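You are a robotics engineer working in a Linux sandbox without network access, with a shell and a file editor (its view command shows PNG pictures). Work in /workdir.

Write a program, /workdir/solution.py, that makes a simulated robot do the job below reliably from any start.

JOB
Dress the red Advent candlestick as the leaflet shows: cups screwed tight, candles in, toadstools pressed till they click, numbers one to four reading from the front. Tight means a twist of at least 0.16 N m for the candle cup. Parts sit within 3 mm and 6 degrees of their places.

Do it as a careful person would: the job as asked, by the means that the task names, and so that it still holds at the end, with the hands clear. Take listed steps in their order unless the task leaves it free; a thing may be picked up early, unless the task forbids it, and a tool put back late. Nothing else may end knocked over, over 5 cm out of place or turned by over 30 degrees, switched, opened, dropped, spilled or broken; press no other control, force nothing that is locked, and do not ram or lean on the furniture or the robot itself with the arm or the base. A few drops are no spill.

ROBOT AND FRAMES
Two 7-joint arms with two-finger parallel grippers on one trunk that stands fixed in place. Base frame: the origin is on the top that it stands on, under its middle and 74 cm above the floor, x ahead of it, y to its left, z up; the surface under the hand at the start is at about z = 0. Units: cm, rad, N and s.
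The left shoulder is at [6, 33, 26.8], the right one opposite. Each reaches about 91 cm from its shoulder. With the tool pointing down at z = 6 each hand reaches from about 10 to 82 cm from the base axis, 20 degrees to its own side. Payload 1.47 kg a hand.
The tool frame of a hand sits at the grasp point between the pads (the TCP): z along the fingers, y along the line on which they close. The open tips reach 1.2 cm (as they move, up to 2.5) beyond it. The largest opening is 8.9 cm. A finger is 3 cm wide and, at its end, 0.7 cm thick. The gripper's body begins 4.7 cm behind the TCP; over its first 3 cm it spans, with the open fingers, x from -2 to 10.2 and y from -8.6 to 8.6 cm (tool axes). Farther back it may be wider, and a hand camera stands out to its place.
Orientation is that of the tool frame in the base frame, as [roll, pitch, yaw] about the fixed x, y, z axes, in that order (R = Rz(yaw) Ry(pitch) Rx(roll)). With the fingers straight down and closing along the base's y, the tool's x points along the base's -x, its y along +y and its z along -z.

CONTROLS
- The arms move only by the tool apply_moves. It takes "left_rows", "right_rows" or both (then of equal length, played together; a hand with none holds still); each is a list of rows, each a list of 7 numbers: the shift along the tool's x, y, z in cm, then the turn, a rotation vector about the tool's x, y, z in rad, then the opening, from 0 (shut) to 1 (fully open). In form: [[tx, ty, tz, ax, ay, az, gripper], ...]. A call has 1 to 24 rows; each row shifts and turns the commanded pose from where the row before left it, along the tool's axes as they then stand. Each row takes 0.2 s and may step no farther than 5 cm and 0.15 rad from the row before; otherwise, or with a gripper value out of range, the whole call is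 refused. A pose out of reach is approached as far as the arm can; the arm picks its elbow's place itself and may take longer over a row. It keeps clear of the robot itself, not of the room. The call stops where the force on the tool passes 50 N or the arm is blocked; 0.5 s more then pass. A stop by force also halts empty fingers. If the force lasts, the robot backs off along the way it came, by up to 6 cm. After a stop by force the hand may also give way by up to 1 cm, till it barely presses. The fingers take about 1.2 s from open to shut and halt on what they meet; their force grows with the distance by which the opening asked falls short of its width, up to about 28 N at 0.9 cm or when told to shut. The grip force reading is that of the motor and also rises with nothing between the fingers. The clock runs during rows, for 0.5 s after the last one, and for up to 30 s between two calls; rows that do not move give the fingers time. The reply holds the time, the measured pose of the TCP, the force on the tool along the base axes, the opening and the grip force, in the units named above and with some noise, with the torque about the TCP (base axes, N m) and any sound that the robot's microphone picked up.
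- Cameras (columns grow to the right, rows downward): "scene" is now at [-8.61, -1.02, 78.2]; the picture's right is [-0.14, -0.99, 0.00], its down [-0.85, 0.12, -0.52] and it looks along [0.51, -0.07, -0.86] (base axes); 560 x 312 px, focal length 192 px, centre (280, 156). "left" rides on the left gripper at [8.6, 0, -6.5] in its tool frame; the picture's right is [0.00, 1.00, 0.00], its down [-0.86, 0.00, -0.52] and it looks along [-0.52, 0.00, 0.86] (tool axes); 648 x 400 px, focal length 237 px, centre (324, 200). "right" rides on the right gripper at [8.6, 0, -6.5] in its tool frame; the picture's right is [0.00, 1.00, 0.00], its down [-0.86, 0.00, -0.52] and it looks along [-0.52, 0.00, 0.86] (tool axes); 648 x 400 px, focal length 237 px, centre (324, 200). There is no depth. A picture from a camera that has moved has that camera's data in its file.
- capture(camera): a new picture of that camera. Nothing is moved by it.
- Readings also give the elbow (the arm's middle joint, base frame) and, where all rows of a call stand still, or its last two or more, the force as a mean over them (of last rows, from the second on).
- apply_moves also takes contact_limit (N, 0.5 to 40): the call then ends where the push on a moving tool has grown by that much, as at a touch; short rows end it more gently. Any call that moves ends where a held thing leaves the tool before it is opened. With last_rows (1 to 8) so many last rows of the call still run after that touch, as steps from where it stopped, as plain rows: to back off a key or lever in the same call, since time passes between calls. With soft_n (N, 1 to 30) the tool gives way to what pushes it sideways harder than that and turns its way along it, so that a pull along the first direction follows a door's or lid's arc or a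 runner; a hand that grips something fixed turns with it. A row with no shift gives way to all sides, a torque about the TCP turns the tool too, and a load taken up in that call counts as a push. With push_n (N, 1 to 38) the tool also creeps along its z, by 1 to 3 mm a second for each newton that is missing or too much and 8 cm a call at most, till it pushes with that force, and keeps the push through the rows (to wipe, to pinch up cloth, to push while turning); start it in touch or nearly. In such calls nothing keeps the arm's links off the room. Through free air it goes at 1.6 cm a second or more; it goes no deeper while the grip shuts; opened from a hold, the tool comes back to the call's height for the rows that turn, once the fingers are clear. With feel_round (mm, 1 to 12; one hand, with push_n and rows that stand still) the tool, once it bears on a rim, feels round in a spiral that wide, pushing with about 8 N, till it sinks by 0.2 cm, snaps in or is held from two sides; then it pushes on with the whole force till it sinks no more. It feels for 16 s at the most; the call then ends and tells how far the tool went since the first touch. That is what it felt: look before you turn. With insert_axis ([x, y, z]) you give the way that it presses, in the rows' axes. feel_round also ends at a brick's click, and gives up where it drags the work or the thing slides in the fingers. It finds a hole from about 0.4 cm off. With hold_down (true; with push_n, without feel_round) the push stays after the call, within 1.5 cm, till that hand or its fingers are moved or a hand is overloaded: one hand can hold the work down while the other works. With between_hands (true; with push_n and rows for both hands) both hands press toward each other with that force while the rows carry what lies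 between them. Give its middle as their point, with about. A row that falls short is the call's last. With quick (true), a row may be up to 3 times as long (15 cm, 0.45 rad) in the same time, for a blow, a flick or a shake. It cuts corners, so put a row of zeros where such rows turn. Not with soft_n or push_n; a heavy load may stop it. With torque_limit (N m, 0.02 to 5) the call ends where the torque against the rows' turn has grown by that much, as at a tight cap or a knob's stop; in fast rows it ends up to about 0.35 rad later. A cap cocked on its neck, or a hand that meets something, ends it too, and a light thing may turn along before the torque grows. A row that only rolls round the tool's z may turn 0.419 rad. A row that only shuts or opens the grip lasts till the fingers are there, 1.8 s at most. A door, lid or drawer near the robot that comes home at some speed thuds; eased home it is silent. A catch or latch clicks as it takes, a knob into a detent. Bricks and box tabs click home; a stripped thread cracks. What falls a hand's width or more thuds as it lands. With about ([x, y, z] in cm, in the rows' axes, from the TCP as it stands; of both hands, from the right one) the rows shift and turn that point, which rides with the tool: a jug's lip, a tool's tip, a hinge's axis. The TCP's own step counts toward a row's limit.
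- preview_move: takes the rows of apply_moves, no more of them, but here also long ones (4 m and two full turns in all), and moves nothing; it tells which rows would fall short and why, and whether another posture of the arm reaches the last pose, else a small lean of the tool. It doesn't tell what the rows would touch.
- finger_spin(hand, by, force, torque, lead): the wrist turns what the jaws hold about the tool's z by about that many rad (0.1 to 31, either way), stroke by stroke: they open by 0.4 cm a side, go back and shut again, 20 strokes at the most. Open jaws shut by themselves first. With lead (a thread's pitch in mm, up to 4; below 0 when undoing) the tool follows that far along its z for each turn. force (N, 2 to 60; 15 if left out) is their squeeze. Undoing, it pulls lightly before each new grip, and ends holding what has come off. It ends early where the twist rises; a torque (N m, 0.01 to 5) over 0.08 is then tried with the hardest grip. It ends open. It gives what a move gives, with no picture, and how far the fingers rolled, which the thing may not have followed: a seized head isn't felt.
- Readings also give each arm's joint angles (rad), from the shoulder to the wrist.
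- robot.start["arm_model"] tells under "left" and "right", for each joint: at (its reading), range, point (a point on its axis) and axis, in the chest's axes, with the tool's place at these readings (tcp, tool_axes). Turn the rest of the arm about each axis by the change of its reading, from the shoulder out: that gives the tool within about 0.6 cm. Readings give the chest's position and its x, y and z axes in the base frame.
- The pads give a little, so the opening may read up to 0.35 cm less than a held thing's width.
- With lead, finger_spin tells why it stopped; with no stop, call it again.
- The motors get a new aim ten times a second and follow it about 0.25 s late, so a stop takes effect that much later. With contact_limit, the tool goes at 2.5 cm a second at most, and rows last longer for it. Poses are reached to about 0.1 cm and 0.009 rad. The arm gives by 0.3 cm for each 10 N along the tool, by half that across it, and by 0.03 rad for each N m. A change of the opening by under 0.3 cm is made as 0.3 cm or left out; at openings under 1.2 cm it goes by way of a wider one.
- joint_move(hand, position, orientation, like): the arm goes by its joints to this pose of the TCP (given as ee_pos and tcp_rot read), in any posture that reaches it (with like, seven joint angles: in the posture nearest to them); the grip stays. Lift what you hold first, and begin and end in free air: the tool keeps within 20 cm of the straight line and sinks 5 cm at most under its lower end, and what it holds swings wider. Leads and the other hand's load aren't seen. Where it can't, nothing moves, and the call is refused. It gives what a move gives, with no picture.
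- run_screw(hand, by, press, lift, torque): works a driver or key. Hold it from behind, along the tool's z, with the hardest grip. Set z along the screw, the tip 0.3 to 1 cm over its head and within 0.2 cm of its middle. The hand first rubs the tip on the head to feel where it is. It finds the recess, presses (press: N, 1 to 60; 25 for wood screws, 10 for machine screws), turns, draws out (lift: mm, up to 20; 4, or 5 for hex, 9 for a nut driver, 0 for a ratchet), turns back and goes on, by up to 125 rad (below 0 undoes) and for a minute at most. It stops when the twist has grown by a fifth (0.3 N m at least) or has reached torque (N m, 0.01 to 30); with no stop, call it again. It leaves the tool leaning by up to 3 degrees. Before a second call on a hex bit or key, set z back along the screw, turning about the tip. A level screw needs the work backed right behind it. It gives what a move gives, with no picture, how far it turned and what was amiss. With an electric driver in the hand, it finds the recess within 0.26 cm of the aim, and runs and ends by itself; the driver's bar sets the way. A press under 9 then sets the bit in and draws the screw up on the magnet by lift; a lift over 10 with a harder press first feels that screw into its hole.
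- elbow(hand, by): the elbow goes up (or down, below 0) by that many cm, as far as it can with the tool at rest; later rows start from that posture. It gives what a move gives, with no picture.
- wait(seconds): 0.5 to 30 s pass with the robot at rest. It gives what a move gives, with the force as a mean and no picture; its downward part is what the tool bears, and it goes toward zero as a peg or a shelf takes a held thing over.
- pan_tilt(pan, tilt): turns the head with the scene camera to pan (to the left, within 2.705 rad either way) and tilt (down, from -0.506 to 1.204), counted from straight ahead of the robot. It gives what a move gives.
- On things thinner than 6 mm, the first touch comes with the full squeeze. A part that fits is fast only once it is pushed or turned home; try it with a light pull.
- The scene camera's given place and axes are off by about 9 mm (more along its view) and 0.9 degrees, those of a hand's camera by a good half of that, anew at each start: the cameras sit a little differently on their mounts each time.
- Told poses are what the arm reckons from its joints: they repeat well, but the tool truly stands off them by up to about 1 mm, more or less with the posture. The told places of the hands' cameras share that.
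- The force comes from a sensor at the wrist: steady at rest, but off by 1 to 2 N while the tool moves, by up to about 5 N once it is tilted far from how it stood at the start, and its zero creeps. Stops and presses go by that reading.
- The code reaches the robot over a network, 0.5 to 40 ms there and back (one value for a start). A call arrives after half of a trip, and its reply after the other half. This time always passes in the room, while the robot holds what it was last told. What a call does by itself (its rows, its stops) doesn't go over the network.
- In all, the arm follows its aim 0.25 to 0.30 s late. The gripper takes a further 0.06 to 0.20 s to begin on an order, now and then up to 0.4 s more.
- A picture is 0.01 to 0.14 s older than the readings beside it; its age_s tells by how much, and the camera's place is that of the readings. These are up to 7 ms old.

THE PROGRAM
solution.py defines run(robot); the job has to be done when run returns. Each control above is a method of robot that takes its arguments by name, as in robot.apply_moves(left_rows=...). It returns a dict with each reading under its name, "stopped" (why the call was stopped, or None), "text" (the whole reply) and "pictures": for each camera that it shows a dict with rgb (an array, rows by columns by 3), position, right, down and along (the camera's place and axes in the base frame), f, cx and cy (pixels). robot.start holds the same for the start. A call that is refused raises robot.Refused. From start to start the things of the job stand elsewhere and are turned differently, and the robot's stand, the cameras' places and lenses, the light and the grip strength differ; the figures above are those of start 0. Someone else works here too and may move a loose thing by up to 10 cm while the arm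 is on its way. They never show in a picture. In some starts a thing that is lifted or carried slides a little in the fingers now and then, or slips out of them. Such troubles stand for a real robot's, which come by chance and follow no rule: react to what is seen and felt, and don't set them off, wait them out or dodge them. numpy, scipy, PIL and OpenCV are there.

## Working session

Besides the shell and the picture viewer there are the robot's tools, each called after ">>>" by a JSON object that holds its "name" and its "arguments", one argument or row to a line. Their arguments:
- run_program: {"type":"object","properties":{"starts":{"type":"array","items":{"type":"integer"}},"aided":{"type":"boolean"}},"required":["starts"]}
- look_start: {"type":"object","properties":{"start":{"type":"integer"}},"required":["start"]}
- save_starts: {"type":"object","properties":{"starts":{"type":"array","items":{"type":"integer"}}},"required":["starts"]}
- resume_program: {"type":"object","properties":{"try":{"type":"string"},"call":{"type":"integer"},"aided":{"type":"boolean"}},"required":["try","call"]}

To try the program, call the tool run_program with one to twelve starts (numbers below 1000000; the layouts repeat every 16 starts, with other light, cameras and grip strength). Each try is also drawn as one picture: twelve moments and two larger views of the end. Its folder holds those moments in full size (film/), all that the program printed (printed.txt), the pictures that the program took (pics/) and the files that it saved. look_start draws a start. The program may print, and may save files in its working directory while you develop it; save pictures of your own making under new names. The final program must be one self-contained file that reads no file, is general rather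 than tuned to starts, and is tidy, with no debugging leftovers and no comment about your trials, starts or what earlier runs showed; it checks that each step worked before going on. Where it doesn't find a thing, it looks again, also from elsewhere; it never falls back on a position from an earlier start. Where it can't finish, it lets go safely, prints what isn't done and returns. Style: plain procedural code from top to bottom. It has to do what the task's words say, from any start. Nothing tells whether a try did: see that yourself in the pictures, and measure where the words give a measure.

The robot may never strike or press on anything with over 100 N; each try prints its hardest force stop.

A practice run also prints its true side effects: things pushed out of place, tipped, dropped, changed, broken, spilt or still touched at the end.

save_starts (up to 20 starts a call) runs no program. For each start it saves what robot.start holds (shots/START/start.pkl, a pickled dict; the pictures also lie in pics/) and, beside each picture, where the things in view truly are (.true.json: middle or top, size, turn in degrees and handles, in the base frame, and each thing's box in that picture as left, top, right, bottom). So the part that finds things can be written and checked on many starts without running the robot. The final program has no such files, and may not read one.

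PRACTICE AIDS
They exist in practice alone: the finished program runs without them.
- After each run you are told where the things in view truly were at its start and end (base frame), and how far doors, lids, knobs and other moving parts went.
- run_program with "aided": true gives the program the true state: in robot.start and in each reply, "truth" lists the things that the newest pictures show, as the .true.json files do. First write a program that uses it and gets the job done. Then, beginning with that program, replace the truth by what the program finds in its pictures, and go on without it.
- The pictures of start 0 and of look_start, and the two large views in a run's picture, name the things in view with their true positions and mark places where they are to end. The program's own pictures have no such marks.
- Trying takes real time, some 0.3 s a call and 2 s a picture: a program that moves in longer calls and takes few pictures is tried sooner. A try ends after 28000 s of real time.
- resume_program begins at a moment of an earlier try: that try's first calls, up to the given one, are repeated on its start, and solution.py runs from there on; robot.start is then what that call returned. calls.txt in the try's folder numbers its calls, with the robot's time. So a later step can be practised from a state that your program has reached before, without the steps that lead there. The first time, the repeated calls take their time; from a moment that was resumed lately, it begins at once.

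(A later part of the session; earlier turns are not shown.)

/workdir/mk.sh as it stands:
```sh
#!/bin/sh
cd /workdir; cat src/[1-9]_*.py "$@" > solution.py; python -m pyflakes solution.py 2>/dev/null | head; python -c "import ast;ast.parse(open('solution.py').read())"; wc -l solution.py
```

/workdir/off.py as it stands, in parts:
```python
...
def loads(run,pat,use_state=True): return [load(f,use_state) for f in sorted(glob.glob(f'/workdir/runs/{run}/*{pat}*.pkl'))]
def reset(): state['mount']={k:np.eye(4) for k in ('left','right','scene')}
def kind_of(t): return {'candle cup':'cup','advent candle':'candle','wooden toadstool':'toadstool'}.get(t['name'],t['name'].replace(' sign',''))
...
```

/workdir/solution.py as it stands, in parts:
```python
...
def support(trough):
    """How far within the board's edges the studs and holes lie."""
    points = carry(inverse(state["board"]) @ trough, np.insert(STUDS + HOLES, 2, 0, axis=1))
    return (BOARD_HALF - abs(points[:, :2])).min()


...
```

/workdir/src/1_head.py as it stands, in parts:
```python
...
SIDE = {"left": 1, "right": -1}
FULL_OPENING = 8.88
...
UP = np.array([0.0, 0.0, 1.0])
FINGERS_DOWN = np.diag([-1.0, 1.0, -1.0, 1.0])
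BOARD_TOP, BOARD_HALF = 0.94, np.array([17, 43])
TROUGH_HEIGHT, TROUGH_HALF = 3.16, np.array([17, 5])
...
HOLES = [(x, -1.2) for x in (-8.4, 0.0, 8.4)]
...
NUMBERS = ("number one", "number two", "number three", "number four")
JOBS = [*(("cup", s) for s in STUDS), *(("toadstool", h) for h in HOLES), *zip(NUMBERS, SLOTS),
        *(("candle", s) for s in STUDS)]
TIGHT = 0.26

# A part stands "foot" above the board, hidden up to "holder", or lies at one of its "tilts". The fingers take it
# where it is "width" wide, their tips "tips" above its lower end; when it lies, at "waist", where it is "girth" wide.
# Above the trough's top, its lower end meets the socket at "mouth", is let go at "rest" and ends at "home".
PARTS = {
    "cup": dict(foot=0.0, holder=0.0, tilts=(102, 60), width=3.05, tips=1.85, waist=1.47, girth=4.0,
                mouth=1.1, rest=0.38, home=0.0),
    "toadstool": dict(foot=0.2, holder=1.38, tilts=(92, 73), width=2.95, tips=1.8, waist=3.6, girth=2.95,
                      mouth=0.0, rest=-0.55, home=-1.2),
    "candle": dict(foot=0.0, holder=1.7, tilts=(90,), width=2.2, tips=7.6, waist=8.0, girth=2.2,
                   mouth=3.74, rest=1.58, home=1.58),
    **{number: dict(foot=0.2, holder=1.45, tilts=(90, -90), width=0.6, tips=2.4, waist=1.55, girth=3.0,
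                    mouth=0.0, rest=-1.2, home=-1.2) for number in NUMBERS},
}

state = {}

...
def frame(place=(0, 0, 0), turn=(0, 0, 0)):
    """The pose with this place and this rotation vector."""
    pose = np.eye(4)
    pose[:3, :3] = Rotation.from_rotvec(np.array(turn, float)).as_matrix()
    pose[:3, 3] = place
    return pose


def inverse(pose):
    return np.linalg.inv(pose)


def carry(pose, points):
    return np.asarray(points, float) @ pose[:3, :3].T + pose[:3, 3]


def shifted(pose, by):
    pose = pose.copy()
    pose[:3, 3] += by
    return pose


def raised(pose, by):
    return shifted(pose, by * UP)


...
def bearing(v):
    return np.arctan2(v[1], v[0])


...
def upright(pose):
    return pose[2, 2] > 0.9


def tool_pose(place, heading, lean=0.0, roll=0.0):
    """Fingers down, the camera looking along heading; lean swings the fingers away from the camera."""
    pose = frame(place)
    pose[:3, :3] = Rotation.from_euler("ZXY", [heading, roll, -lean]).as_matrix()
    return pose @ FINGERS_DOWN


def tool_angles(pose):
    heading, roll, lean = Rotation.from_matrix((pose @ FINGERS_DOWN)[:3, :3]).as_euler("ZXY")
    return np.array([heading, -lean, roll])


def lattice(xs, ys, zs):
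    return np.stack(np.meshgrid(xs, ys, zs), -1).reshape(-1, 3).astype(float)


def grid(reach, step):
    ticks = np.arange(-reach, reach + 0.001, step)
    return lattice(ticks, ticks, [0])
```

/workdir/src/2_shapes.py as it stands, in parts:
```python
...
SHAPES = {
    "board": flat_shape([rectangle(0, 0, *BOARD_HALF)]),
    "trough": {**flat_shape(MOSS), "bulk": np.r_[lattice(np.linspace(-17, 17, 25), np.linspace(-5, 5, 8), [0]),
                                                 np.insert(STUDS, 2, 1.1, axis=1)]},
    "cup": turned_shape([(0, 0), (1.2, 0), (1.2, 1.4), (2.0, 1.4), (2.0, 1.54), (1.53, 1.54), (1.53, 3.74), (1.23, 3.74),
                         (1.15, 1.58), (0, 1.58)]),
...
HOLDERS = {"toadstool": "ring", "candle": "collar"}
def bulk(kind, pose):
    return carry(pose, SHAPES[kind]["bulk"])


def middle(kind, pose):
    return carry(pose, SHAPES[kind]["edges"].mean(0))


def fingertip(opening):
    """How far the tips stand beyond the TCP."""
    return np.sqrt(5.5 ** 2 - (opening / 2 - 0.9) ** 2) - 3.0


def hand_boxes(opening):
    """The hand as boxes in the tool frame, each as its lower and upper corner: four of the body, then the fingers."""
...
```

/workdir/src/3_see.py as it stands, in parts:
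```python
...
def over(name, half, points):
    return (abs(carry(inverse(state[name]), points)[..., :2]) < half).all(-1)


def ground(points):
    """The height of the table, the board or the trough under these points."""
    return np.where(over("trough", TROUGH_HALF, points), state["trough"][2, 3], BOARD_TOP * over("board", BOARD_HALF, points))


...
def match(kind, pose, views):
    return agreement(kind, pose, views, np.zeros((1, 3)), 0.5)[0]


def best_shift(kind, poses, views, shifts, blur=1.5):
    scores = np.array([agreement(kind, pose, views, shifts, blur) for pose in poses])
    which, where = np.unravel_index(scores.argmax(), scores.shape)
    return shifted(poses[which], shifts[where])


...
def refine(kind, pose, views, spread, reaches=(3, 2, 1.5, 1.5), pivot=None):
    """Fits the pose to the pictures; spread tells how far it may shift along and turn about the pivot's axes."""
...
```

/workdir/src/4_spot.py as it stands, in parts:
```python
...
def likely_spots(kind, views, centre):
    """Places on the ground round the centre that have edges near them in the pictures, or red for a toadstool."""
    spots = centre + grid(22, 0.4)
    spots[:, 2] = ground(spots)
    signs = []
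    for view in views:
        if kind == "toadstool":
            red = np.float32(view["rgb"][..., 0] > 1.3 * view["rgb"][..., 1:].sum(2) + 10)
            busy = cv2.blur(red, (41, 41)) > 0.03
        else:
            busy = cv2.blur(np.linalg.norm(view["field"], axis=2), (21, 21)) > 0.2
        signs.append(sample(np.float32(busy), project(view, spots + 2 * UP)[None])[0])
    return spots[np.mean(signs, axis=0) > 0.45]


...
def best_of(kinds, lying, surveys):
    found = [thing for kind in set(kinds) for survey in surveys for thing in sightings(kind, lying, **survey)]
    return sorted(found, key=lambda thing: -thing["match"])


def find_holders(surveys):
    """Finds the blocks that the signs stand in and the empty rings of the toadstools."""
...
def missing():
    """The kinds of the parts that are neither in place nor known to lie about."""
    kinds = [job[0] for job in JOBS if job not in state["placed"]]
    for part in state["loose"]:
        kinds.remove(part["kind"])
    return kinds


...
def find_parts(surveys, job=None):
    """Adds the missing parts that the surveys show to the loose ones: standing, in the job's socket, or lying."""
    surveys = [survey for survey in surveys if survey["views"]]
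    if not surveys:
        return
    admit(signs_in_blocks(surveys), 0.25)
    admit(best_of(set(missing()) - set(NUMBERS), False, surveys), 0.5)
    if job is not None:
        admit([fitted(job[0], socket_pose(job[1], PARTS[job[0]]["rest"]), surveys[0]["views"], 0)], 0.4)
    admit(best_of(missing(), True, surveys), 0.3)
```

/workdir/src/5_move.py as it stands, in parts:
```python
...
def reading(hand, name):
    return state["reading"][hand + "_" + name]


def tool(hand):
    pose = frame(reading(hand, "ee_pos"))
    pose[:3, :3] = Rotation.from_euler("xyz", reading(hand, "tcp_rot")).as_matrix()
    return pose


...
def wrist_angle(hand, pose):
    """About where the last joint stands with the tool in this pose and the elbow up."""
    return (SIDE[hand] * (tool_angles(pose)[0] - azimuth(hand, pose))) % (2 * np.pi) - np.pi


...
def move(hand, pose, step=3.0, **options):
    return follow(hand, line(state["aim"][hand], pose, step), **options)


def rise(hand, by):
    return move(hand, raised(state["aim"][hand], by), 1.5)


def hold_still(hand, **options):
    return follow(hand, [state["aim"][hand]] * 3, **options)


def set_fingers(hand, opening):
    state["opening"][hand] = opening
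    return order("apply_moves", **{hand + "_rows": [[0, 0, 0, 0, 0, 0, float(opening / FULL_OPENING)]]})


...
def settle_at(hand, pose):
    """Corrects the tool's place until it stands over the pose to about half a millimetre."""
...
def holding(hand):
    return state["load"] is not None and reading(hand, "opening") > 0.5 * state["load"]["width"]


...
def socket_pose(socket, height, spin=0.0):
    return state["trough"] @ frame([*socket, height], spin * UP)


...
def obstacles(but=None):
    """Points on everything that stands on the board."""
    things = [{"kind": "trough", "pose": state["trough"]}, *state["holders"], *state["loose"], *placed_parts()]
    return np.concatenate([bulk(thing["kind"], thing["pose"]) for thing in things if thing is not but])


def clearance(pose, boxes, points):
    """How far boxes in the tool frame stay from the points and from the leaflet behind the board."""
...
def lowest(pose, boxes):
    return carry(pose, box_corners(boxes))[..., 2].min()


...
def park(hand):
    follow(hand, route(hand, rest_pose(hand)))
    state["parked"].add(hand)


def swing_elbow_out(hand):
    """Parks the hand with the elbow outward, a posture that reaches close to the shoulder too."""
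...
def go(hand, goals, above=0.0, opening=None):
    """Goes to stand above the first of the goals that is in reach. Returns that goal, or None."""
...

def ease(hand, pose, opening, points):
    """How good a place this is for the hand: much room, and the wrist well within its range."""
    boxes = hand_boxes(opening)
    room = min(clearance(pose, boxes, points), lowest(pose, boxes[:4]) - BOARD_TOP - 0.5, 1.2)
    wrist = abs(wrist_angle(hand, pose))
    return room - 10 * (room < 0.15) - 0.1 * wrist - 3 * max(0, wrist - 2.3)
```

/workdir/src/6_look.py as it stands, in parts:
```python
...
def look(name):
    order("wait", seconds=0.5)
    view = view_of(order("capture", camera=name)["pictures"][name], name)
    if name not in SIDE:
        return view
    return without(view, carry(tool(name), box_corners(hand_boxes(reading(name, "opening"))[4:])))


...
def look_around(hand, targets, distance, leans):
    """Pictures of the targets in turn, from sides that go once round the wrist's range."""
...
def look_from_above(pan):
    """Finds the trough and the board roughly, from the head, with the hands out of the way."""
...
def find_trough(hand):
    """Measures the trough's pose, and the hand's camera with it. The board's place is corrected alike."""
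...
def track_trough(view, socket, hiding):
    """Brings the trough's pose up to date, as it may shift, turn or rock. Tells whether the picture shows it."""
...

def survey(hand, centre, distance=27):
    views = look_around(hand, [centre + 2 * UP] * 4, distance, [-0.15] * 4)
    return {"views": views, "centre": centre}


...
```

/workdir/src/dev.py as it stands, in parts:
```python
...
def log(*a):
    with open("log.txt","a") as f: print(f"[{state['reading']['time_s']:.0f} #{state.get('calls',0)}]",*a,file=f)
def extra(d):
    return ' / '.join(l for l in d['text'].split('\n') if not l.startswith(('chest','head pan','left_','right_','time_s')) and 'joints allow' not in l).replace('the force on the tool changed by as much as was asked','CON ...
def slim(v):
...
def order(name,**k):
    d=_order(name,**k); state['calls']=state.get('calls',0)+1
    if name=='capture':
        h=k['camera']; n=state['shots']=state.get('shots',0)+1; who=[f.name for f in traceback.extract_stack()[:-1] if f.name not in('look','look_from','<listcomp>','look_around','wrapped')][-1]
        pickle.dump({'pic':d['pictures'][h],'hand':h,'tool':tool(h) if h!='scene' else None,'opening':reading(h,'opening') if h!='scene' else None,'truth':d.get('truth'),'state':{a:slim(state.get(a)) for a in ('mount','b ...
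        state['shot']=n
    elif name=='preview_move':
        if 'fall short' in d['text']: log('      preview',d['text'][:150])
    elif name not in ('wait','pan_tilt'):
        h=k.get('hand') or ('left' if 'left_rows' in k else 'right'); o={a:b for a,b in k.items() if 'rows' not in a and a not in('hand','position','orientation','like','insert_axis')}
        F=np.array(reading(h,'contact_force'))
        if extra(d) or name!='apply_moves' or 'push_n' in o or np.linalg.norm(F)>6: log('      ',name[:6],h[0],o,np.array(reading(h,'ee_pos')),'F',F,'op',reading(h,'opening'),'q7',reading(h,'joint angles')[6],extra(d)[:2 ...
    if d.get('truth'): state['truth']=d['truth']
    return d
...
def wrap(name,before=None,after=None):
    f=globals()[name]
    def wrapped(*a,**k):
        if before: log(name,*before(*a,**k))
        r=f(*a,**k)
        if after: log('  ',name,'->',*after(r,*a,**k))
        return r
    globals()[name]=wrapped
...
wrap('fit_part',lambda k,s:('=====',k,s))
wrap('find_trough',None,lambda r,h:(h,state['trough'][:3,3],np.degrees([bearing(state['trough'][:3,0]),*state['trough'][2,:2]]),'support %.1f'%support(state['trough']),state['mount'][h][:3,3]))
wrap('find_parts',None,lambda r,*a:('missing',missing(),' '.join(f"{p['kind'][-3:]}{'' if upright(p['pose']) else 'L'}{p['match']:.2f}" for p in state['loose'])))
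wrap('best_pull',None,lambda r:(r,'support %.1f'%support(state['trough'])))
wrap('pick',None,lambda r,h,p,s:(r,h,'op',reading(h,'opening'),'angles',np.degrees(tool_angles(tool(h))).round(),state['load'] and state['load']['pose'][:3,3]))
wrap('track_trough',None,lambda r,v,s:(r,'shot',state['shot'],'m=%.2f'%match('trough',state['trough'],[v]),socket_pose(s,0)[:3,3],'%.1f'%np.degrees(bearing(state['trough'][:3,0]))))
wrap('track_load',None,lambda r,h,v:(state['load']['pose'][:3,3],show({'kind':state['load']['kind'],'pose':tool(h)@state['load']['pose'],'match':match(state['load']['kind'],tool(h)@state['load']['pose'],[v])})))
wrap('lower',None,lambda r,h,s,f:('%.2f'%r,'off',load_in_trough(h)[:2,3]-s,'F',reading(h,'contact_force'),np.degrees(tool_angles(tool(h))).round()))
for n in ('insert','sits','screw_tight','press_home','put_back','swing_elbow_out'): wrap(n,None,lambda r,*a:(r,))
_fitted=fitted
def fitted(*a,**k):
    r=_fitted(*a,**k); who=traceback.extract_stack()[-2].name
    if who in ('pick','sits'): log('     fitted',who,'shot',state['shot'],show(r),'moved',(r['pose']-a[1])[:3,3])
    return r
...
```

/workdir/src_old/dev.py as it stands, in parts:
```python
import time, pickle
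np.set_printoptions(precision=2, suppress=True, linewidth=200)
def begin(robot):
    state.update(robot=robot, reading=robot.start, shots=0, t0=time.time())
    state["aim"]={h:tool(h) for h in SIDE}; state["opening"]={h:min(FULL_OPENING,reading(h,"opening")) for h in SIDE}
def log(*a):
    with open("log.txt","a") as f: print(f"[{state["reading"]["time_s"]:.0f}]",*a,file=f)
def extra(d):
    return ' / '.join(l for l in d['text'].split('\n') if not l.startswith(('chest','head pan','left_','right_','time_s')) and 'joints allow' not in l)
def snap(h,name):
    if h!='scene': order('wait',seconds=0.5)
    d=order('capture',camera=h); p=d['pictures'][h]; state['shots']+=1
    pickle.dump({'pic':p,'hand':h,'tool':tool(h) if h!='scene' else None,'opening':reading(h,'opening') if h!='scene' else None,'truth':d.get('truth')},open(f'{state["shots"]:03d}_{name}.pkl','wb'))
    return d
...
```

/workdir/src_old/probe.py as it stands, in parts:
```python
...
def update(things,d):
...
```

```bash
cd /workdir && python - <<'EOF'
s=open('src/1_head.py').read()
s=s.replace("TIGHT = 0.26","TIGHT = 0.23")
a=s.index('# A part stands'); b=s.index('state = {}')
s=s[:a]+'''# A part stands "foot" above the board, hidden up to "holder", or lies at one of its "tilts". The fingers take it
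# where it is "width" wide, their tips "tips" above its lower end; when it lies, at "waist", where it is "girth" wide.
# Above the trough's top, its lower end meets the socket at "mouth", is let go at "rest" and ends at "home".
PARTS = {
    "cup": dict(length=3.74, foot=0.0, holder=0.0, tilts=(102, 60), width=3.05, tips=1.85, waist=1.47, girth=4.0,
                mouth=1.1, rest=0.38, home=0.0),
    "toadstool": dict(length=5.05, foot=0.2, holder=1.38, tilts=(92, 73), width=2.95, tips=1.8, waist=3.6, girth=2.95,
                      mouth=0.0, rest=-0.55, home=-1.2),
    "candle": dict(length=11.93, foot=0.0, holder=1.7, tilts=(90,), width=2.2, tips=7.6, waist=7.0, girth=2.2,
                   mouth=3.74, rest=1.58, home=1.58),
    **{number: dict(length=6.1, foot=0.2, holder=1.45, tilts=(90, -90), width=0.6, tips=2.4, waist=1.55, girth=3.0,
                    mouth=0.0, rest=-1.2, home=-1.2) for number in NUMBERS},
}

'''+s[b:]
open('src/1_head.py','w').write(s)

s=open('src/3_see.py').read()
s=s.replace('''    return np.where(over("trough", TROUGH_HALF, points), state["trough"][2, 3], BOARD_TOP * over("board", BOARD_HALF, points))''',
'''    moss = points[..., 2] - carry(inverse(state["trough"]), points)[..., 2]
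    return np.where(over("trough", TROUGH_HALF, points), moss, BOARD_TOP * over("board", BOARD_HALF, points))''')
open('src/3_see.py','w').write(s)

s=open('src/4_spot.py').read()
s=s.replace('''    spots = centre + grid(22, 0.4)
''','''    spots = centre + grid(22, 0.4)
    spots = spots[carry(inverse(state["board"]), spots)[:, 0] < BOARD_HALF[0] + 2]
''')
open('src/4_spot.py','w').write(s)

s=open('src/5_move.py').read()
a=s.index('def ease(')
s=s[:a]+'''def ease(hand, pose, opening, points):
    """How good a place this is for the hand: much room, and the wrist well within its range. Below NO_ROOM it is none."""
    boxes = hand_boxes(opening)
    room = min(clearance(pose, boxes, points), lowest(pose, boxes[:4]) - BOARD_TOP - 0.5, 1.2)
    wrist = abs(wrist_angle(hand, pose))
    return room - 3 * (room < 0.12) - 20 * (room < -0.3) - 0.1 * wrist - 3 * max(0, wrist - 2.3)
'''
open('src/5_move.py','w').write(s)
s=open('src/1_head.py').read()
s=s.replace("TIGHT = 0.23","TIGHT = 0.23\nNO_ROOM = -15")
open('src/1_head.py','w').write(s)

s=open('src/6_look.py').read()
a=s.index('def survey(')
s=s[:a]+'''def survey(hand, place):
    centre = np.append(place[:2], ground(place))
    return {"views": look_around(hand, [centre + 2 * UP] * 4, 27, [-0.15] * 4), "centre": centre}


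def hands_for(place):
    """Both hands, the nearer one first."""
    return ("left", "right") if place[1] > state["board"][1, 3] else ("right", "left")


def level_cameras():
    """Takes out the height error that a sagging trough leaves in the cameras: the cups stand on the board."""
    cups = [part["pose"] for part in state["loose"] if part["kind"] == "cup" and upright(part["pose"])]
    error = np.median([cup[2, 3] - BOARD_TOP for cup in cups] or [0])
    for hand in SIDE:
        state["mount"][hand][:3, 3] += error * np.array([0, -0.52, 0.86])
    for thing in state["loose"] + state["holders"]:
        thing["pose"] = raised(thing["pose"], -error)
    state["trough"] = raised(state["trough"], -error)


def take_stock():
    """Finds the trough, the board and all the parts on it."""
    look_from_above(0.0)
    surveys = []
    for hand in SIDE:
        find_trough(hand)
        surveys.append(survey(hand, carry(state["board"], [-1, 29 * SIDE[hand], 0])))
    surveys = [each for each in surveys if each["views"]]
    find_holders(surveys)
    find_parts(surveys)
    level_cameras()
    state["holders"] += [{"kind": HOLDERS[part["kind"]], "pose": frame([*part["pose"][:2, 3], BOARD_TOP])}
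                         for part in state["loose"] if part["kind"] in HOLDERS and upright(part["pose"])]


def search(job, near):
    """Looks for the missing parts: round this place first, then all over the board and the table before it."""
    for place in [near] + [carry(state["board"], [x, y, 0]) for x in (0, -15) for y in (0, 29, -29)]:
        for hand in hands_for(place):
            if job[0] not in missing():
                return
            seen = survey(hand, place)
            if len(seen["views"]) > 1:
                find_parts([seen], job)
                break
'''
open('src/6_look.py','w').write(s)
s=open('src/4_spot.py').read()
s=s.replace('''    surveys = [survey for survey in surveys if survey["views"]]
    if not surveys:
        return
''','')
open('src/4_spot.py','w').write(s)
EOF
cat > src/7_work.py <<'EOF'


# ---------------------------------------------------------------- choosing a grasp

def upright_grasps(kind, pose):
    spec = PARTS[kind]
    place = carry(pose, (spec["tips"] + fingertip(spec["width"])) * UP)
    headings = bearing(pose[:3, 0]) + np.radians(np.arange(0, 360, 180 if kind in NUMBERS else 15))
    return [{"pose": tool_pose(place, heading), "width": spec["width"], "direct": True} for heading in headings]


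def leaning_grasp(kind, pose, lean):
    """Takes a lying part with the fingers leaning toward its lower end, so that it can be stood up."""
    spec = PARTS[kind]
    waist = carry(pose, spec["waist"] * UP)
    corner = np.append(waist[:2], max(waist[2] - 1.1, ground(waist) + 0.15))
    grasp = tool_pose(corner, bearing(pose[:3, 2]), -lean) @ frame([1.5, 0, -fingertip(spec["girth"])])
    return {"pose": grasp, "width": spec["girth"], "direct": True}


def pinch(kind, pose, share, turn):
    """Takes a lying part from straight above at a share of its length, only to lay it somewhere else."""
    place = carry(pose, share * PARTS[kind]["length"] * UP)
    grasp = tool_pose(np.append(place[:2], max(place[2] - 0.7, ground(place) + 0.15)), bearing(pose[:3, 2]) + turn)
    x, y, _ = carry(inverse(grasp) @ pose, surface(kind)).T
    near, far = y[abs(x) < 1.5].min(), y[abs(x) < 1.5].max()
    return {"pose": grasp @ frame([0, (near + far) / 2, -fingertip(min(far - near, 8))]), "width": far - near, "direct": False}


def grasps(kind, pose):
    if upright(pose):
        return upright_grasps(kind, pose)
    pinches = [(share, turn) for share in (0.29, 0.5, 0.7) for turn in (0, np.pi)]
    pinches += [(0.5, turn) for turn in (np.pi / 2, -np.pi / 2) if PARTS[kind]["length"] < 7]
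    return [leaning_grasp(kind, pose, lean) for lean in np.radians([45, 55, 35])] + [pinch(kind, pose, *p) for p in pinches]


def placings(hand, socket, load, points):
    """The poses of the tool that set its load in the socket, each after its ease, the easiest first."""
    spins = np.radians(np.arange(0, 1 if load["kind"] in NUMBERS else 360, 15))
    poses = [socket_pose(socket, PARTS[load["kind"]]["rest"], spin) @ inverse(load["pose"]) for spin in spins]
    return sorted(((ease(hand, pose, load["width"] + 1.2, points), pose) for pose in poses), key=lambda pair: -pair[0])


def ranked_grasps(hand, part, socket):
    """The grasps that leave room for the hand both here and at the socket, the best first."""
    points, found = obstacles(part), grasps(part["kind"], part["pose"])
    for index, grasp in enumerate(found):
        score = ease(hand, grasp["pose"], grasp["width"] + 1.2, points)
        if not grasp["direct"]:
            score -= 3
        elif part["kind"] in NUMBERS or not upright(part["pose"]):
            load = {"kind": part["kind"], "pose": inverse(grasp["pose"]) @ part["pose"], "width": grasp["width"]}
            score = min(score, placings(hand, socket, load, points)[0][0]) + 0.1 * score
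        grasp.update(index=index, score=score)
    return sorted((grasp for grasp in found if grasp["score"] > NO_ROOM), key=lambda grasp: -grasp["score"])


def easiest_part(kind, socket):
    def merit(part):
        found = ranked_grasps(hands_for(part["pose"][:3, 3])[0], part, socket)
        away = np.linalg.norm((part["pose"] - state["trough"])[:3, 3])
        return (found[0]["score"] if found else NO_ROOM) + 3 * upright(part["pose"]) - 0.05 * away

    parts = [part for part in state["loose"] if part["kind"] == kind]
    if not parts:
        raise RuntimeError(f"no {kind} is to be found")
    return max(parts, key=merit)


# ---------------------------------------------------------------- picking up and putting down

def approach(part, socket):
    """Brings a hand over the part. Returns the hand and its grasp, or two None."""
    for hand in hands_for(part["pose"][:3, 3]):
        found = ranked_grasps(hand, part, socket)
        opening = min(FULL_OPENING, 3 + max((grasp["width"] for grasp in found), default=0))
        goal = go(hand, [grasp["pose"] for grasp in found], 5, opening)
        if goal is not None:
            return hand, next(grasp for grasp in found if grasp["pose"] is goal)
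    return None, None


def pick(hand, part, grasp):
    """Takes the part and lifts it, if it still is where it was seen."""
    kind, width = part["kind"], grasp["width"]
    view = look(hand)
    now = fitted(kind, part["pose"], [view], 0.2)
    if now["match"] < 0.3 or np.linalg.norm(middle(kind, now["pose"]) - middle(kind, part["pose"])) > 0.5:
        return False
    pose = fitted(kind, part["pose"], part["views"] + [view], 0)["pose"]
    goal = grasps(kind, pose)[grasp["index"]]["pose"]
    set_fingers(hand, width + (2 if ease(hand, goal, width + 2, obstacles()) > 0 else 1.2))
    settle_at(hand, raised(goal, 5))
    if not move(hand, goal, 0.3, contact_limit=4)["stopped"] and settle_at(hand, goal):
        held = inverse(tool(hand)) @ pose
        set_fingers(hand, 0)
        hold_still(hand)
        if abs(reading(hand, "opening") - width + 0.1) < 0.5:
            held[1, 3] *= not grasp["direct"]
            state["load"] = {"kind": kind, "pose": held, "width": width, "origin": pose}
            move(hand, raised(state["aim"][hand], 3), 0.5)
            if holding(hand):
                return True
    let_go(hand, width + 1.2)
    return False


def let_go(hand, opening):
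    set_fingers(hand, min(opening, FULL_OPENING))
    state["load"] = None
    move(hand, raised(state["aim"][hand], 5), 0.7)


def put_down(hand, poses):
    """Sets the load down in the first of these poses that is in reach, or else right under the hand."""
    load = state["load"]
    go(hand, [pose @ inverse(load["pose"]) for pose in poses], 3)
    if holding(hand):
        lowest_end = bulk(load["kind"], tool(hand) @ load["pose"])[:, 2].min()
        move(hand, raised(state["aim"][hand], -lowest_end), 0.2, contact_limit=3)
    let_go(hand, load["width"] + 1.2)


def free_places(hand, socket):
    """Poses on the board in which the load would lie in the open and could be stood up from, the best first."""
    load, points = state["load"], obstacles()
    spots = carry(state["board"], lattice(np.arange(-10, 8.1, 2), np.arange(-10, 36.1, 2) * SIDE[hand], [0]))
    room = np.linalg.norm(spots[:, None, :2] - points[:, :2], axis=2).min(1)
    origin, places = load["origin"], []
    centre = np.append(middle(load["kind"], origin)[:2], bulk(load["kind"], origin)[:, 2].min())
    for spot in spots[np.argsort(-room)[:24:3]]:
        for turn in np.radians(np.arange(0, 360, 30)):
            pose = frame(spot, turn * UP) @ frame(-centre) @ origin
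            grasp = leaning_grasp(load["kind"], pose, np.pi / 4)
            score = ease(hand, grasp["pose"], grasp["width"] + 3, points)
            score += ease(hand, pose @ inverse(load["pose"]), load["width"] + 1.2, points)
            apart = np.linalg.norm(bulk(load["kind"], pose)[::4, None, :2] - points[::3, :2], axis=2).min()
            places.append((score + min(apart, 4), pose))
    return [pose for _, pose in sorted(places, key=lambda place: -place[0])]


# ---------------------------------------------------------------- setting a part in its socket

def track_load(hand, view):
    """Sees how a cup or a toadstool has slid or swung between the fingers."""
    load, here = state["load"], tool(hand)
    pose, leaning = here @ load["pose"], load["pose"][2, 2] > -0.98
    pivot = here @ frame([0, 0, fingertip(load["width"]) - 0.8])
    swings = np.radians(np.arange(-24, 25, 4) if leaning else [0])
    poses = [pivot @ frame(turn=[0, swing, 0]) @ inverse(pivot) @ pose for swing in swings]
    pose = best_shift(load["kind"], poses, [view], np.outer(np.arange(-2.2, 0.31, 0.1), UP))
    spread = [0.15, 0.03, 0.15, 0.01, 0.15, 0.01] if leaning else [0.01, 0.03, 0.3, 0.003, 0.005, 0]
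    pose = refine(load["kind"], pose, [view], spread, (4, 3, 2, 1.5), pivot)
    if match(load["kind"], pose, [view]) > 0.3:
        load["pose"] = inverse(here) @ pose


def load_in_trough(hand):
    return inverse(state["trough"]) @ tool(hand) @ state["load"]["pose"]


def lower(hand, point, start, force, step):
    """Lowers the load over a point of the trough, from start above the mouth, until it bears.
    Returns how far below the mouth its lower end has then come."""
    load = state["load"]
    spec, spin = PARTS[load["kind"]], 0 if load["kind"] in NUMBERS else bearing(load_in_trough(hand)[:3, 0])
    top, bottom = (socket_pose(point, height, spin) @ inverse(load["pose"]) for height in (spec["mouth"] + start, spec["rest"] - 0.5))
    settle_at(hand, top)
    if holding(hand):
        move(hand, bottom, step, contact_limit=force)
    return spec["mouth"] - load_in_trough(hand)[2, 3]


def feel_for(hand, socket, start):
    """Touches down beside the socket to gauge the load's length, then round the socket until the load sinks in."""
    load = state["load"]
    load["pose"] = load["pose"] @ frame(lower(hand, np.add(socket, [0, -0.85]), start, 1.5, 0.1) * UP)
    heading = tool_angles(inverse(state["trough"]) @ tool(hand))[0]
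    offsets = sorted(lattice(np.arange(-3, 4), np.arange(-2, 3), [0]), key=lambda offset: np.hypot(offset[0], 2.1 * offset[1]))
    for offset in carry(frame(turn=heading * UP), 0.12 * np.array(offsets[:21])):
        if not holding(hand):
            break
        rise(hand, 0.4)
        if lower(hand, socket + offset[:2], 0.4, 1.5, 0.1) > 0.2:
            return True
    return False


def insert(hand, socket):
    """Carries the load to the socket and sets it in. Tells whether it went in; the fingers stay shut."""
    load = state["load"]
    kind, spec = load["kind"], PARTS[load["kind"]]
    for attempt in range(3):
        goals = [pose for score, pose in placings(hand, socket, load, obstacles()) if score > NO_ROOM]
        if go(hand, goals[3 * attempt:] + goals, spec["mouth"] - spec["rest"] + 2.6 + attempt) is None:
            return False
        view = look(hand)
        if holding(hand) and track_trough(view, socket, {"kind": kind, "pose": tool(hand) @ load["pose"]}):
            start = 0.9 if kind in ("cup", "toadstool") else 2.2
            if kind in ("cup", "toadstool"):
                track_load(hand, view)
            if kind != "toadstool":
                if lower(hand, socket, start, 3, 0.17) > 0.5:
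                    return holding(hand)
                rise(hand, start)
            if holding(hand) and feel_for(hand, socket, start):
                move(hand, shifted(state["aim"][hand], -2.3 * state["trough"][:3, 2]), 0.12, contact_limit=6)
                return holding(hand)
        if not holding(hand):
            break
        rise(hand, 3)
    return False


def sits(hand, kind, socket):
    """Whether a look from where the hand is shows the part standing in its socket."""
    view = look(hand)
    track_trough(view, socket, {"kind": kind, "pose": socket_pose(socket, PARTS[kind]["rest"])})
    return fitted(kind, socket_pose(socket, PARTS[kind]["rest"]), [view], 0)["match"] > 0.3


# ---------------------------------------------------------------- making a part fast

def stand_over(hand, socket, height, opening, turns):
    """Goes to stand square over a socket, with room to turn by these angles. Returns the pose 3 cm lower."""
    points = obstacles()
    poses = [socket_pose(socket, height, spin) @ FINGERS_DOWN for spin in np.radians(np.arange(0, 360, 15))]
    poses.sort(key=lambda pose: -min(ease(hand, pose @ frame(turn=turn * UP), opening, points) for turn in turns))
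    goal = go(hand, poses, 3, opening)
    if goal is None:
        raise RuntimeError("a socket is out of reach")
    settle_at(hand, goal @ frame(-3 * UP))
    return goal


def screw_tight(hand, socket):
    spec = PARTS["cup"]
    height = spec["rest"] + spec["tips"] + fingertip(spec["width"])
    goal = stand_over(hand, socket, height, spec["width"] + 1.6, np.linspace(0, 2.4, 9))
    if move(hand, goal, 0.3, contact_limit=4)["stopped"]:
        rise(hand, 4)
        return False
    settle_at(hand, goal)
    set_fingers(hand, 0)
    hold_still(hand, push_n=3)
    for turn in (19.2, 1, 1, 5, 15):
        reply = order("finger_spin", hand=hand, by=turn, force=20, torque=TIGHT, lead=1.0)
        tight = "rose to the torque" in reply["text"]
        if tight:
            break
    state["aim"][hand] = tool(hand)
    let_go(hand, spec["width"] + 2)
    return tight


def press_home(hand, socket):
    """Presses on the toadstool's cap with the shut fingers, harder and harder until it clicks."""
    spec = PARTS["toadstool"]
    goal = stand_over(hand, socket, spec["home"] + spec["length"] + fingertip(0) + 1, 0, [0])
    move(hand, goal @ frame(1.2 * UP), 0.17, contact_limit=3)
    for force in (5, 8, 11, 14, 17, 20, 23, 26, 29, 32, 35, 38, 38):
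        back = 0.6 * (inverse(tool(hand)) @ goal)[:2, 3]
        reply = order("apply_moves", push_n=force, **{hand + "_rows": [[*back.tolist(), 0, 0, 0, 0, 0]] + [[0] * 7] * 3})
        clicked = "snap" in reply["text"] or "click" in reply["text"]
        if clicked:
            break
    state["aim"][hand] = tool(hand)
    move(hand, goal, 0.15)
    rise(hand, 3)
    return clicked


# ---------------------------------------------------------------- the job

def bring(part, socket):
    """One try to set a part in the socket. Returns the hand if it sits there, and where to look for the part if not."""
    hand, grasp = approach(part, socket)
    state["loose"] = [other for other in state["loose"] if other is not part]
    if hand is None or not pick(hand, part, grasp):
        return None, middle(part["kind"], part["pose"])
    load = state["load"]
    if not grasp["direct"]:
        put_down(hand, free_places(hand, socket))
    elif insert(hand, socket):
        let_go(hand, load["width"] + 1.2)
        if sits(hand, part["kind"], socket):
            return hand, None
    else:
        put_down(hand, [load["origin"]] * holding(hand))
    return None, tool(hand)[:3, 3]


def fit_part(kind, socket):
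    near = carry(state["board"], [0, 29 if kind in ("cup", "candle") else -29, 0])
    for _ in range(8):
        search((kind, socket), near)
        hand, near = bring(easiest_part(kind, socket), socket)
        if hand is not None:
            fasten = {"cup": screw_tight, "toadstool": press_home}.get(kind)
            if fasten is not None and not any(fasten(hand, socket) for _ in range(2)):
                break
            state["placed"].append((kind, socket))
            return
    raise RuntimeError(f"the {kind} does not go home")


def run(robot):
    state.update(robot=robot, reading=robot.start, mount={name: np.eye(4) for name in (*SIDE, "scene")}, parked=set(),
                 load=None, loose=[], holders=[], placed=[], board=frame([100, 0, 0]), trough=frame([0, 0, -50]))
    state.update(aim={hand: tool(hand) for hand in SIDE}, opening={hand: FULL_OPENING for hand in SIDE})
    try:
        for hand in SIDE:
            swing_elbow_out(hand)
        take_stock()
        for kind, socket in JOBS:
            fit_part(kind, socket)
    except RuntimeError as trouble:
        print("Stopped:", trouble)
    for hand in set(SIDE) - state["parked"]:
        park(hand)
    undone = [kind for kind, socket in JOBS if (kind, socket) not in state["placed"]]
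    print("Not done: " + ", ".join(undone) if undone else "The candlestick is dressed.")
EOF
python - <<'EOF'
s=open('/workdir/src/2_shapes.py').read()
s=s.replace('''def middle(kind''','''def surface(kind):
    return np.concatenate([SHAPES[kind][name] for name in ("edges", "skin") if name in SHAPES[kind]])


def middle(kind''')
open('/workdir/src/2_shapes.py','w').write(s)
s=open('/workdir/src/dev.py').read()
s=s.replace("'right_','time_s'))","'right_','time_s','stops so far'))")
s=s.replace("""'support %.1f'%support(state['trough']),state['mount']""","state['mount']")
s=s.replace("""wrap('best_pull',None,lambda r:(r,'support %.1f'%support(state['trough'])))\n""","""wrap('approach',None,lambda r,p,s:(r[0],r[1] and (r[1]['index'],r[1]['direct'],round(r[1]['score'],2),round(r[1]['width'],2)),p['pose'][:3,3]))\nwrap('level_cameras',None,lambda r:(state['trough'][:3,3],))\n""")
s=s.replace("""lambda r,v,s:(r,'shot',state['shot'],'m=%.2f'%match('trough',state['trough'],[v]),socket_pose(s,0)[:3,3],'%.1f'%np.degrees(bearing(state['trough'][:3,0])))""","""lambda r,v,s,h:(r,'shot',state['shot'],socket_pose(s,0)[:3,3],np.degrees([bearing(state['trough'][:3,0]),*state['trough'][2,:2]]))""")
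s=s.replace("lambda r,h,s,f:('%.2f'%r","lambda r,h,s,*f:('%.2f'%r")
s=s.replace("'put_back'","'put_down','feel_for'")
s=s.replace("if extra(d) or name!='apply_moves'","if (extra(d) and not ('CONTACT' in extra(d) and 'heard' not in extra(d) and 'lower' in [f.name for f in traceback.extract_stack()])) or name!='apply_moves'")
open('/workdir/src/dev.py','w').write(s)
EOF
./mk.sh src/dev.py
cat > t10.py <<'EOF'
from off import *
for run,pat in (('011_start17','041_pick'),('011_start20','096_pick'),('011_start31','067_pick'),('011_start16','042_pick')):
    fs=sorted(glob.glob(f'runs/{run}/*.pkl')); i=[k for k,f in enumerate(fs) if pat in f][0]
    v=load(fs[i],True); t=[t for t in v['truth'] if t['tilt']>30][0]
    if 'start16' in run: part=[p for p in pickle.load(open(fs[i-1],'rb'))['state']['loose'] if not upright(p['pose'])][0]
    else:
        vs=[load(f) for f in fs[i-4:i]]; part=best_of(['toadstool'],True,[{'views':vs,'centre':np.array(t['centre'])}])[0]
    t0=time.time(); g=ranked_grasps('right',part,HOLES[2]); print(run,[(x['index'],round(x['score'],1),round(x['width'],2)) for x in g],time.time()-t0)
    x=[x for x in g if not x['direct']][0]; state['load']={'kind':'toadstool','pose':inverse(x['pose'])@part['pose'],'width':x['width'],'origin':part['pose']}
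    t0=time.time(); pl=free_places('right',HOLES[2]); print('   ',pl[0][:3,3],pl[0][:3,2],time.time()-t0,[(x['index'],round(x['score'],1)) for x in ranked_grasps('right',{'kind':'toadstool','pose':pl[0]},HOLES[2])][:3])
EOF
python t10.py
```

```text
1293 solution.py
011_start17 [(3, np.float64(-2.6), np.float64(1.56)), (9, np.float64(-2.9), np.float64(5.02)), (10, np.float64(-3.1), np.float64(5.02)), (4, np.float64(-3.2), np.float64(1.56)), (2, np.float64(-3.4), 2.95), (0, np.float64(-3.4), 2.95), (5, np.float64(-6.0), np.float64(2.99)), (7, np.float64(-6.2), np.float64(2.99)), (6, np.float64(-6.5), np.float64(2.99)), (8, np.float64(-6.6), np.float64(2.99))] 0.04978537559509277
    [28.12 -5.85  2.27] [-0.42 -0.91  0.04] 0.16118097305297852 [(0, np.float64(1.0)), (2, np.float64(0.6)), (3, np.float64(-1.8))]
011_start20 [(3, np.float64(-2.1), np.float64(1.56)), (4, np.float64(-2.2), np.float64(1.56)), (10, np.float64(-2.4), np.float64(5.0)), (5, np.float64(-2.8), np.float64(2.99)), (6, np.float64(-2.9), np.float64(2.99)), (9, np.float64(-3.5), np.float64(5.0))] 0.04950380325317383
    [ 45.15 -12.6    2.44] [-0.92 -0.4  -0.01] 0.15230703353881836 [(1, np.float64(0.9)), (0, np.float64(0.9)), (2, np.float64(0.3))]
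011_start31 [] 0.04985356330871582Traceback (most recent call last):
  File "/workdir/t10.py", line 9, in <module>
    x=[x for x in g if not x['direct']][0]; state['load']={'kind':'toadstool','pose':inverse(x['pose'])@part['pose'],'width':x['width'],'origin':part['pose']}
      ~~~~~~~~~~~~~~~~~~~~~~~~~~~~~~~~~^^^
IndexError: list index out of range
```

```bash
cd /workdir && grep -n "finger_spin" runs/011_start16/calls.txt | head -2; cat > src/x_probe.py <<'EOF'
def run(robot):
    state.update(robot=robot, reading=robot.start); h='left'
    def say(tag,d): log(tag,np.array(d['left_ee_pos']),'yaw %.3f'%d['left_tcp_rot'][2],'F',d['left_contact_force'],'M',d['left_moment'],d['left_opening'],extra(d)[:150])
    say('spin',robot.finger_spin(hand=h,by=31,force=20,torque=0.06,lead=1.0))
    say('shut',robot.apply_moves(left_rows=[[0]*7]))
    say('push',robot.apply_moves(left_rows=[[0]*7]*3,push_n=8))
    say('lim',robot.apply_moves(left_rows=[[0,0,0,0,0,0.02,0]]*24,push_n=8,torque_limit=0.2))
    say('still',robot.apply_moves(left_rows=[[0]*7]*3))
    for k in range(22):
        say('step',robot.apply_moves(left_rows=[[0,0,0,0,0,0.03,0]]+[[0]*7]*2,push_n=8))
EOF
./mk.sh src/dev.py src/x_probe.py
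```

```text
107:107 232.9 s finger_spin
161:161 372.4 s finger_spin
1303 solution.py
```

>>> {"name": "resume_program", "arguments": {
  "try": "runs/011_start16",
  "call": 106
}}

```text
start 16: the program ran to its end; ended at 245 s after 27 calls; force stops 0; side effects: advent cup is still touched; picture: runs/012_start16/film.png
truly, at the start (base frame, cm): candle trough middle [33.5, -8.0, 3.1], turned 135.0 degrees; advent candle middle [40.0, 18.5, 6.9], turned -90.0 degrees; advent candle middle [40.0, 27.0, 6.9], turned -90.0 degrees; advent candle middle [47.5, 18.5, 6.9], turned -90.0 degrees; advent candle middle [47.5, 27.0, 6.9], turned -90.0 degrees; number one sign middle [32.0, -41.0, 4.2], turned -90.0 degrees; number two sign middle [24.5, -32.5, 4.2], turned -90.0 degrees; number three sign middle [24.5, -41.0, 4.2], turned -90.0 degrees; number four sign middle [32.0, -32.5, 4.2], turned -90.0 degrees; candle cup middle [22.6, 19.2, 2.8], turned -105.0 degrees; candle cup middle [24.5, 27.0, 2.8], turned -90.0 degrees; candle cup middle [31.7, 20.3, 2.8], turned -16.0 degrees; candle cup middle [32.0, 27.0, 2.8], turned -90.0 degrees; wooden toadstool middle [40.5, -29.5, 3.6], turned -90.0 degrees; wooden toadstool middle [40.5, -36.5, 3.6], turned -90.0 degrees; wooden toadstool middle [37.0, -45.9, 2.4], turned -142.0 degrees
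truly, at the end (base frame, cm): candle trough middle [33.5, -8.0, 3.1], turned 135.0 degrees; advent candle middle [40.0, 18.5, 6.9], turned -90.0 degrees; advent candle middle [40.0, 27.0, 6.9], turned -90.0 degrees; advent candle middle [47.5, 18.5, 6.9], turned -90.0 degrees; advent candle middle [47.5, 27.0, 6.9], turned -90.0 degrees; number one sign middle [32.0, -41.0, 4.2], turned -90.0 degrees; number two sign middle [24.5, -32.5, 4.2], turned -90.0 degrees; number three sign middle [24.5, -41.0, 4.2], turned -90.0 degrees; number four sign middle [32.0, -32.5, 4.2], turned -90.0 degrees; candle cup middle [22.6, 19.2, 2.8], turned -105.0 degrees; candle cup middle [24.5, 27.0, 2.8], turned -90.0 degrees; candle cup middle [41.0, -18.3, 6.0], turned 48.0 degrees; candle cup middle [32.0, 27.0, 2.8], turned -90.0 degrees; wooden toadstool middle [40.5, -29.5, 3.6], turned -90.0 degrees; wooden toadstool middle [40.5, -36.5, 3.6], turned -90.0 degrees; wooden toadstool middle [37.0, -45.9, 2.4], turned -142.0 degrees
```

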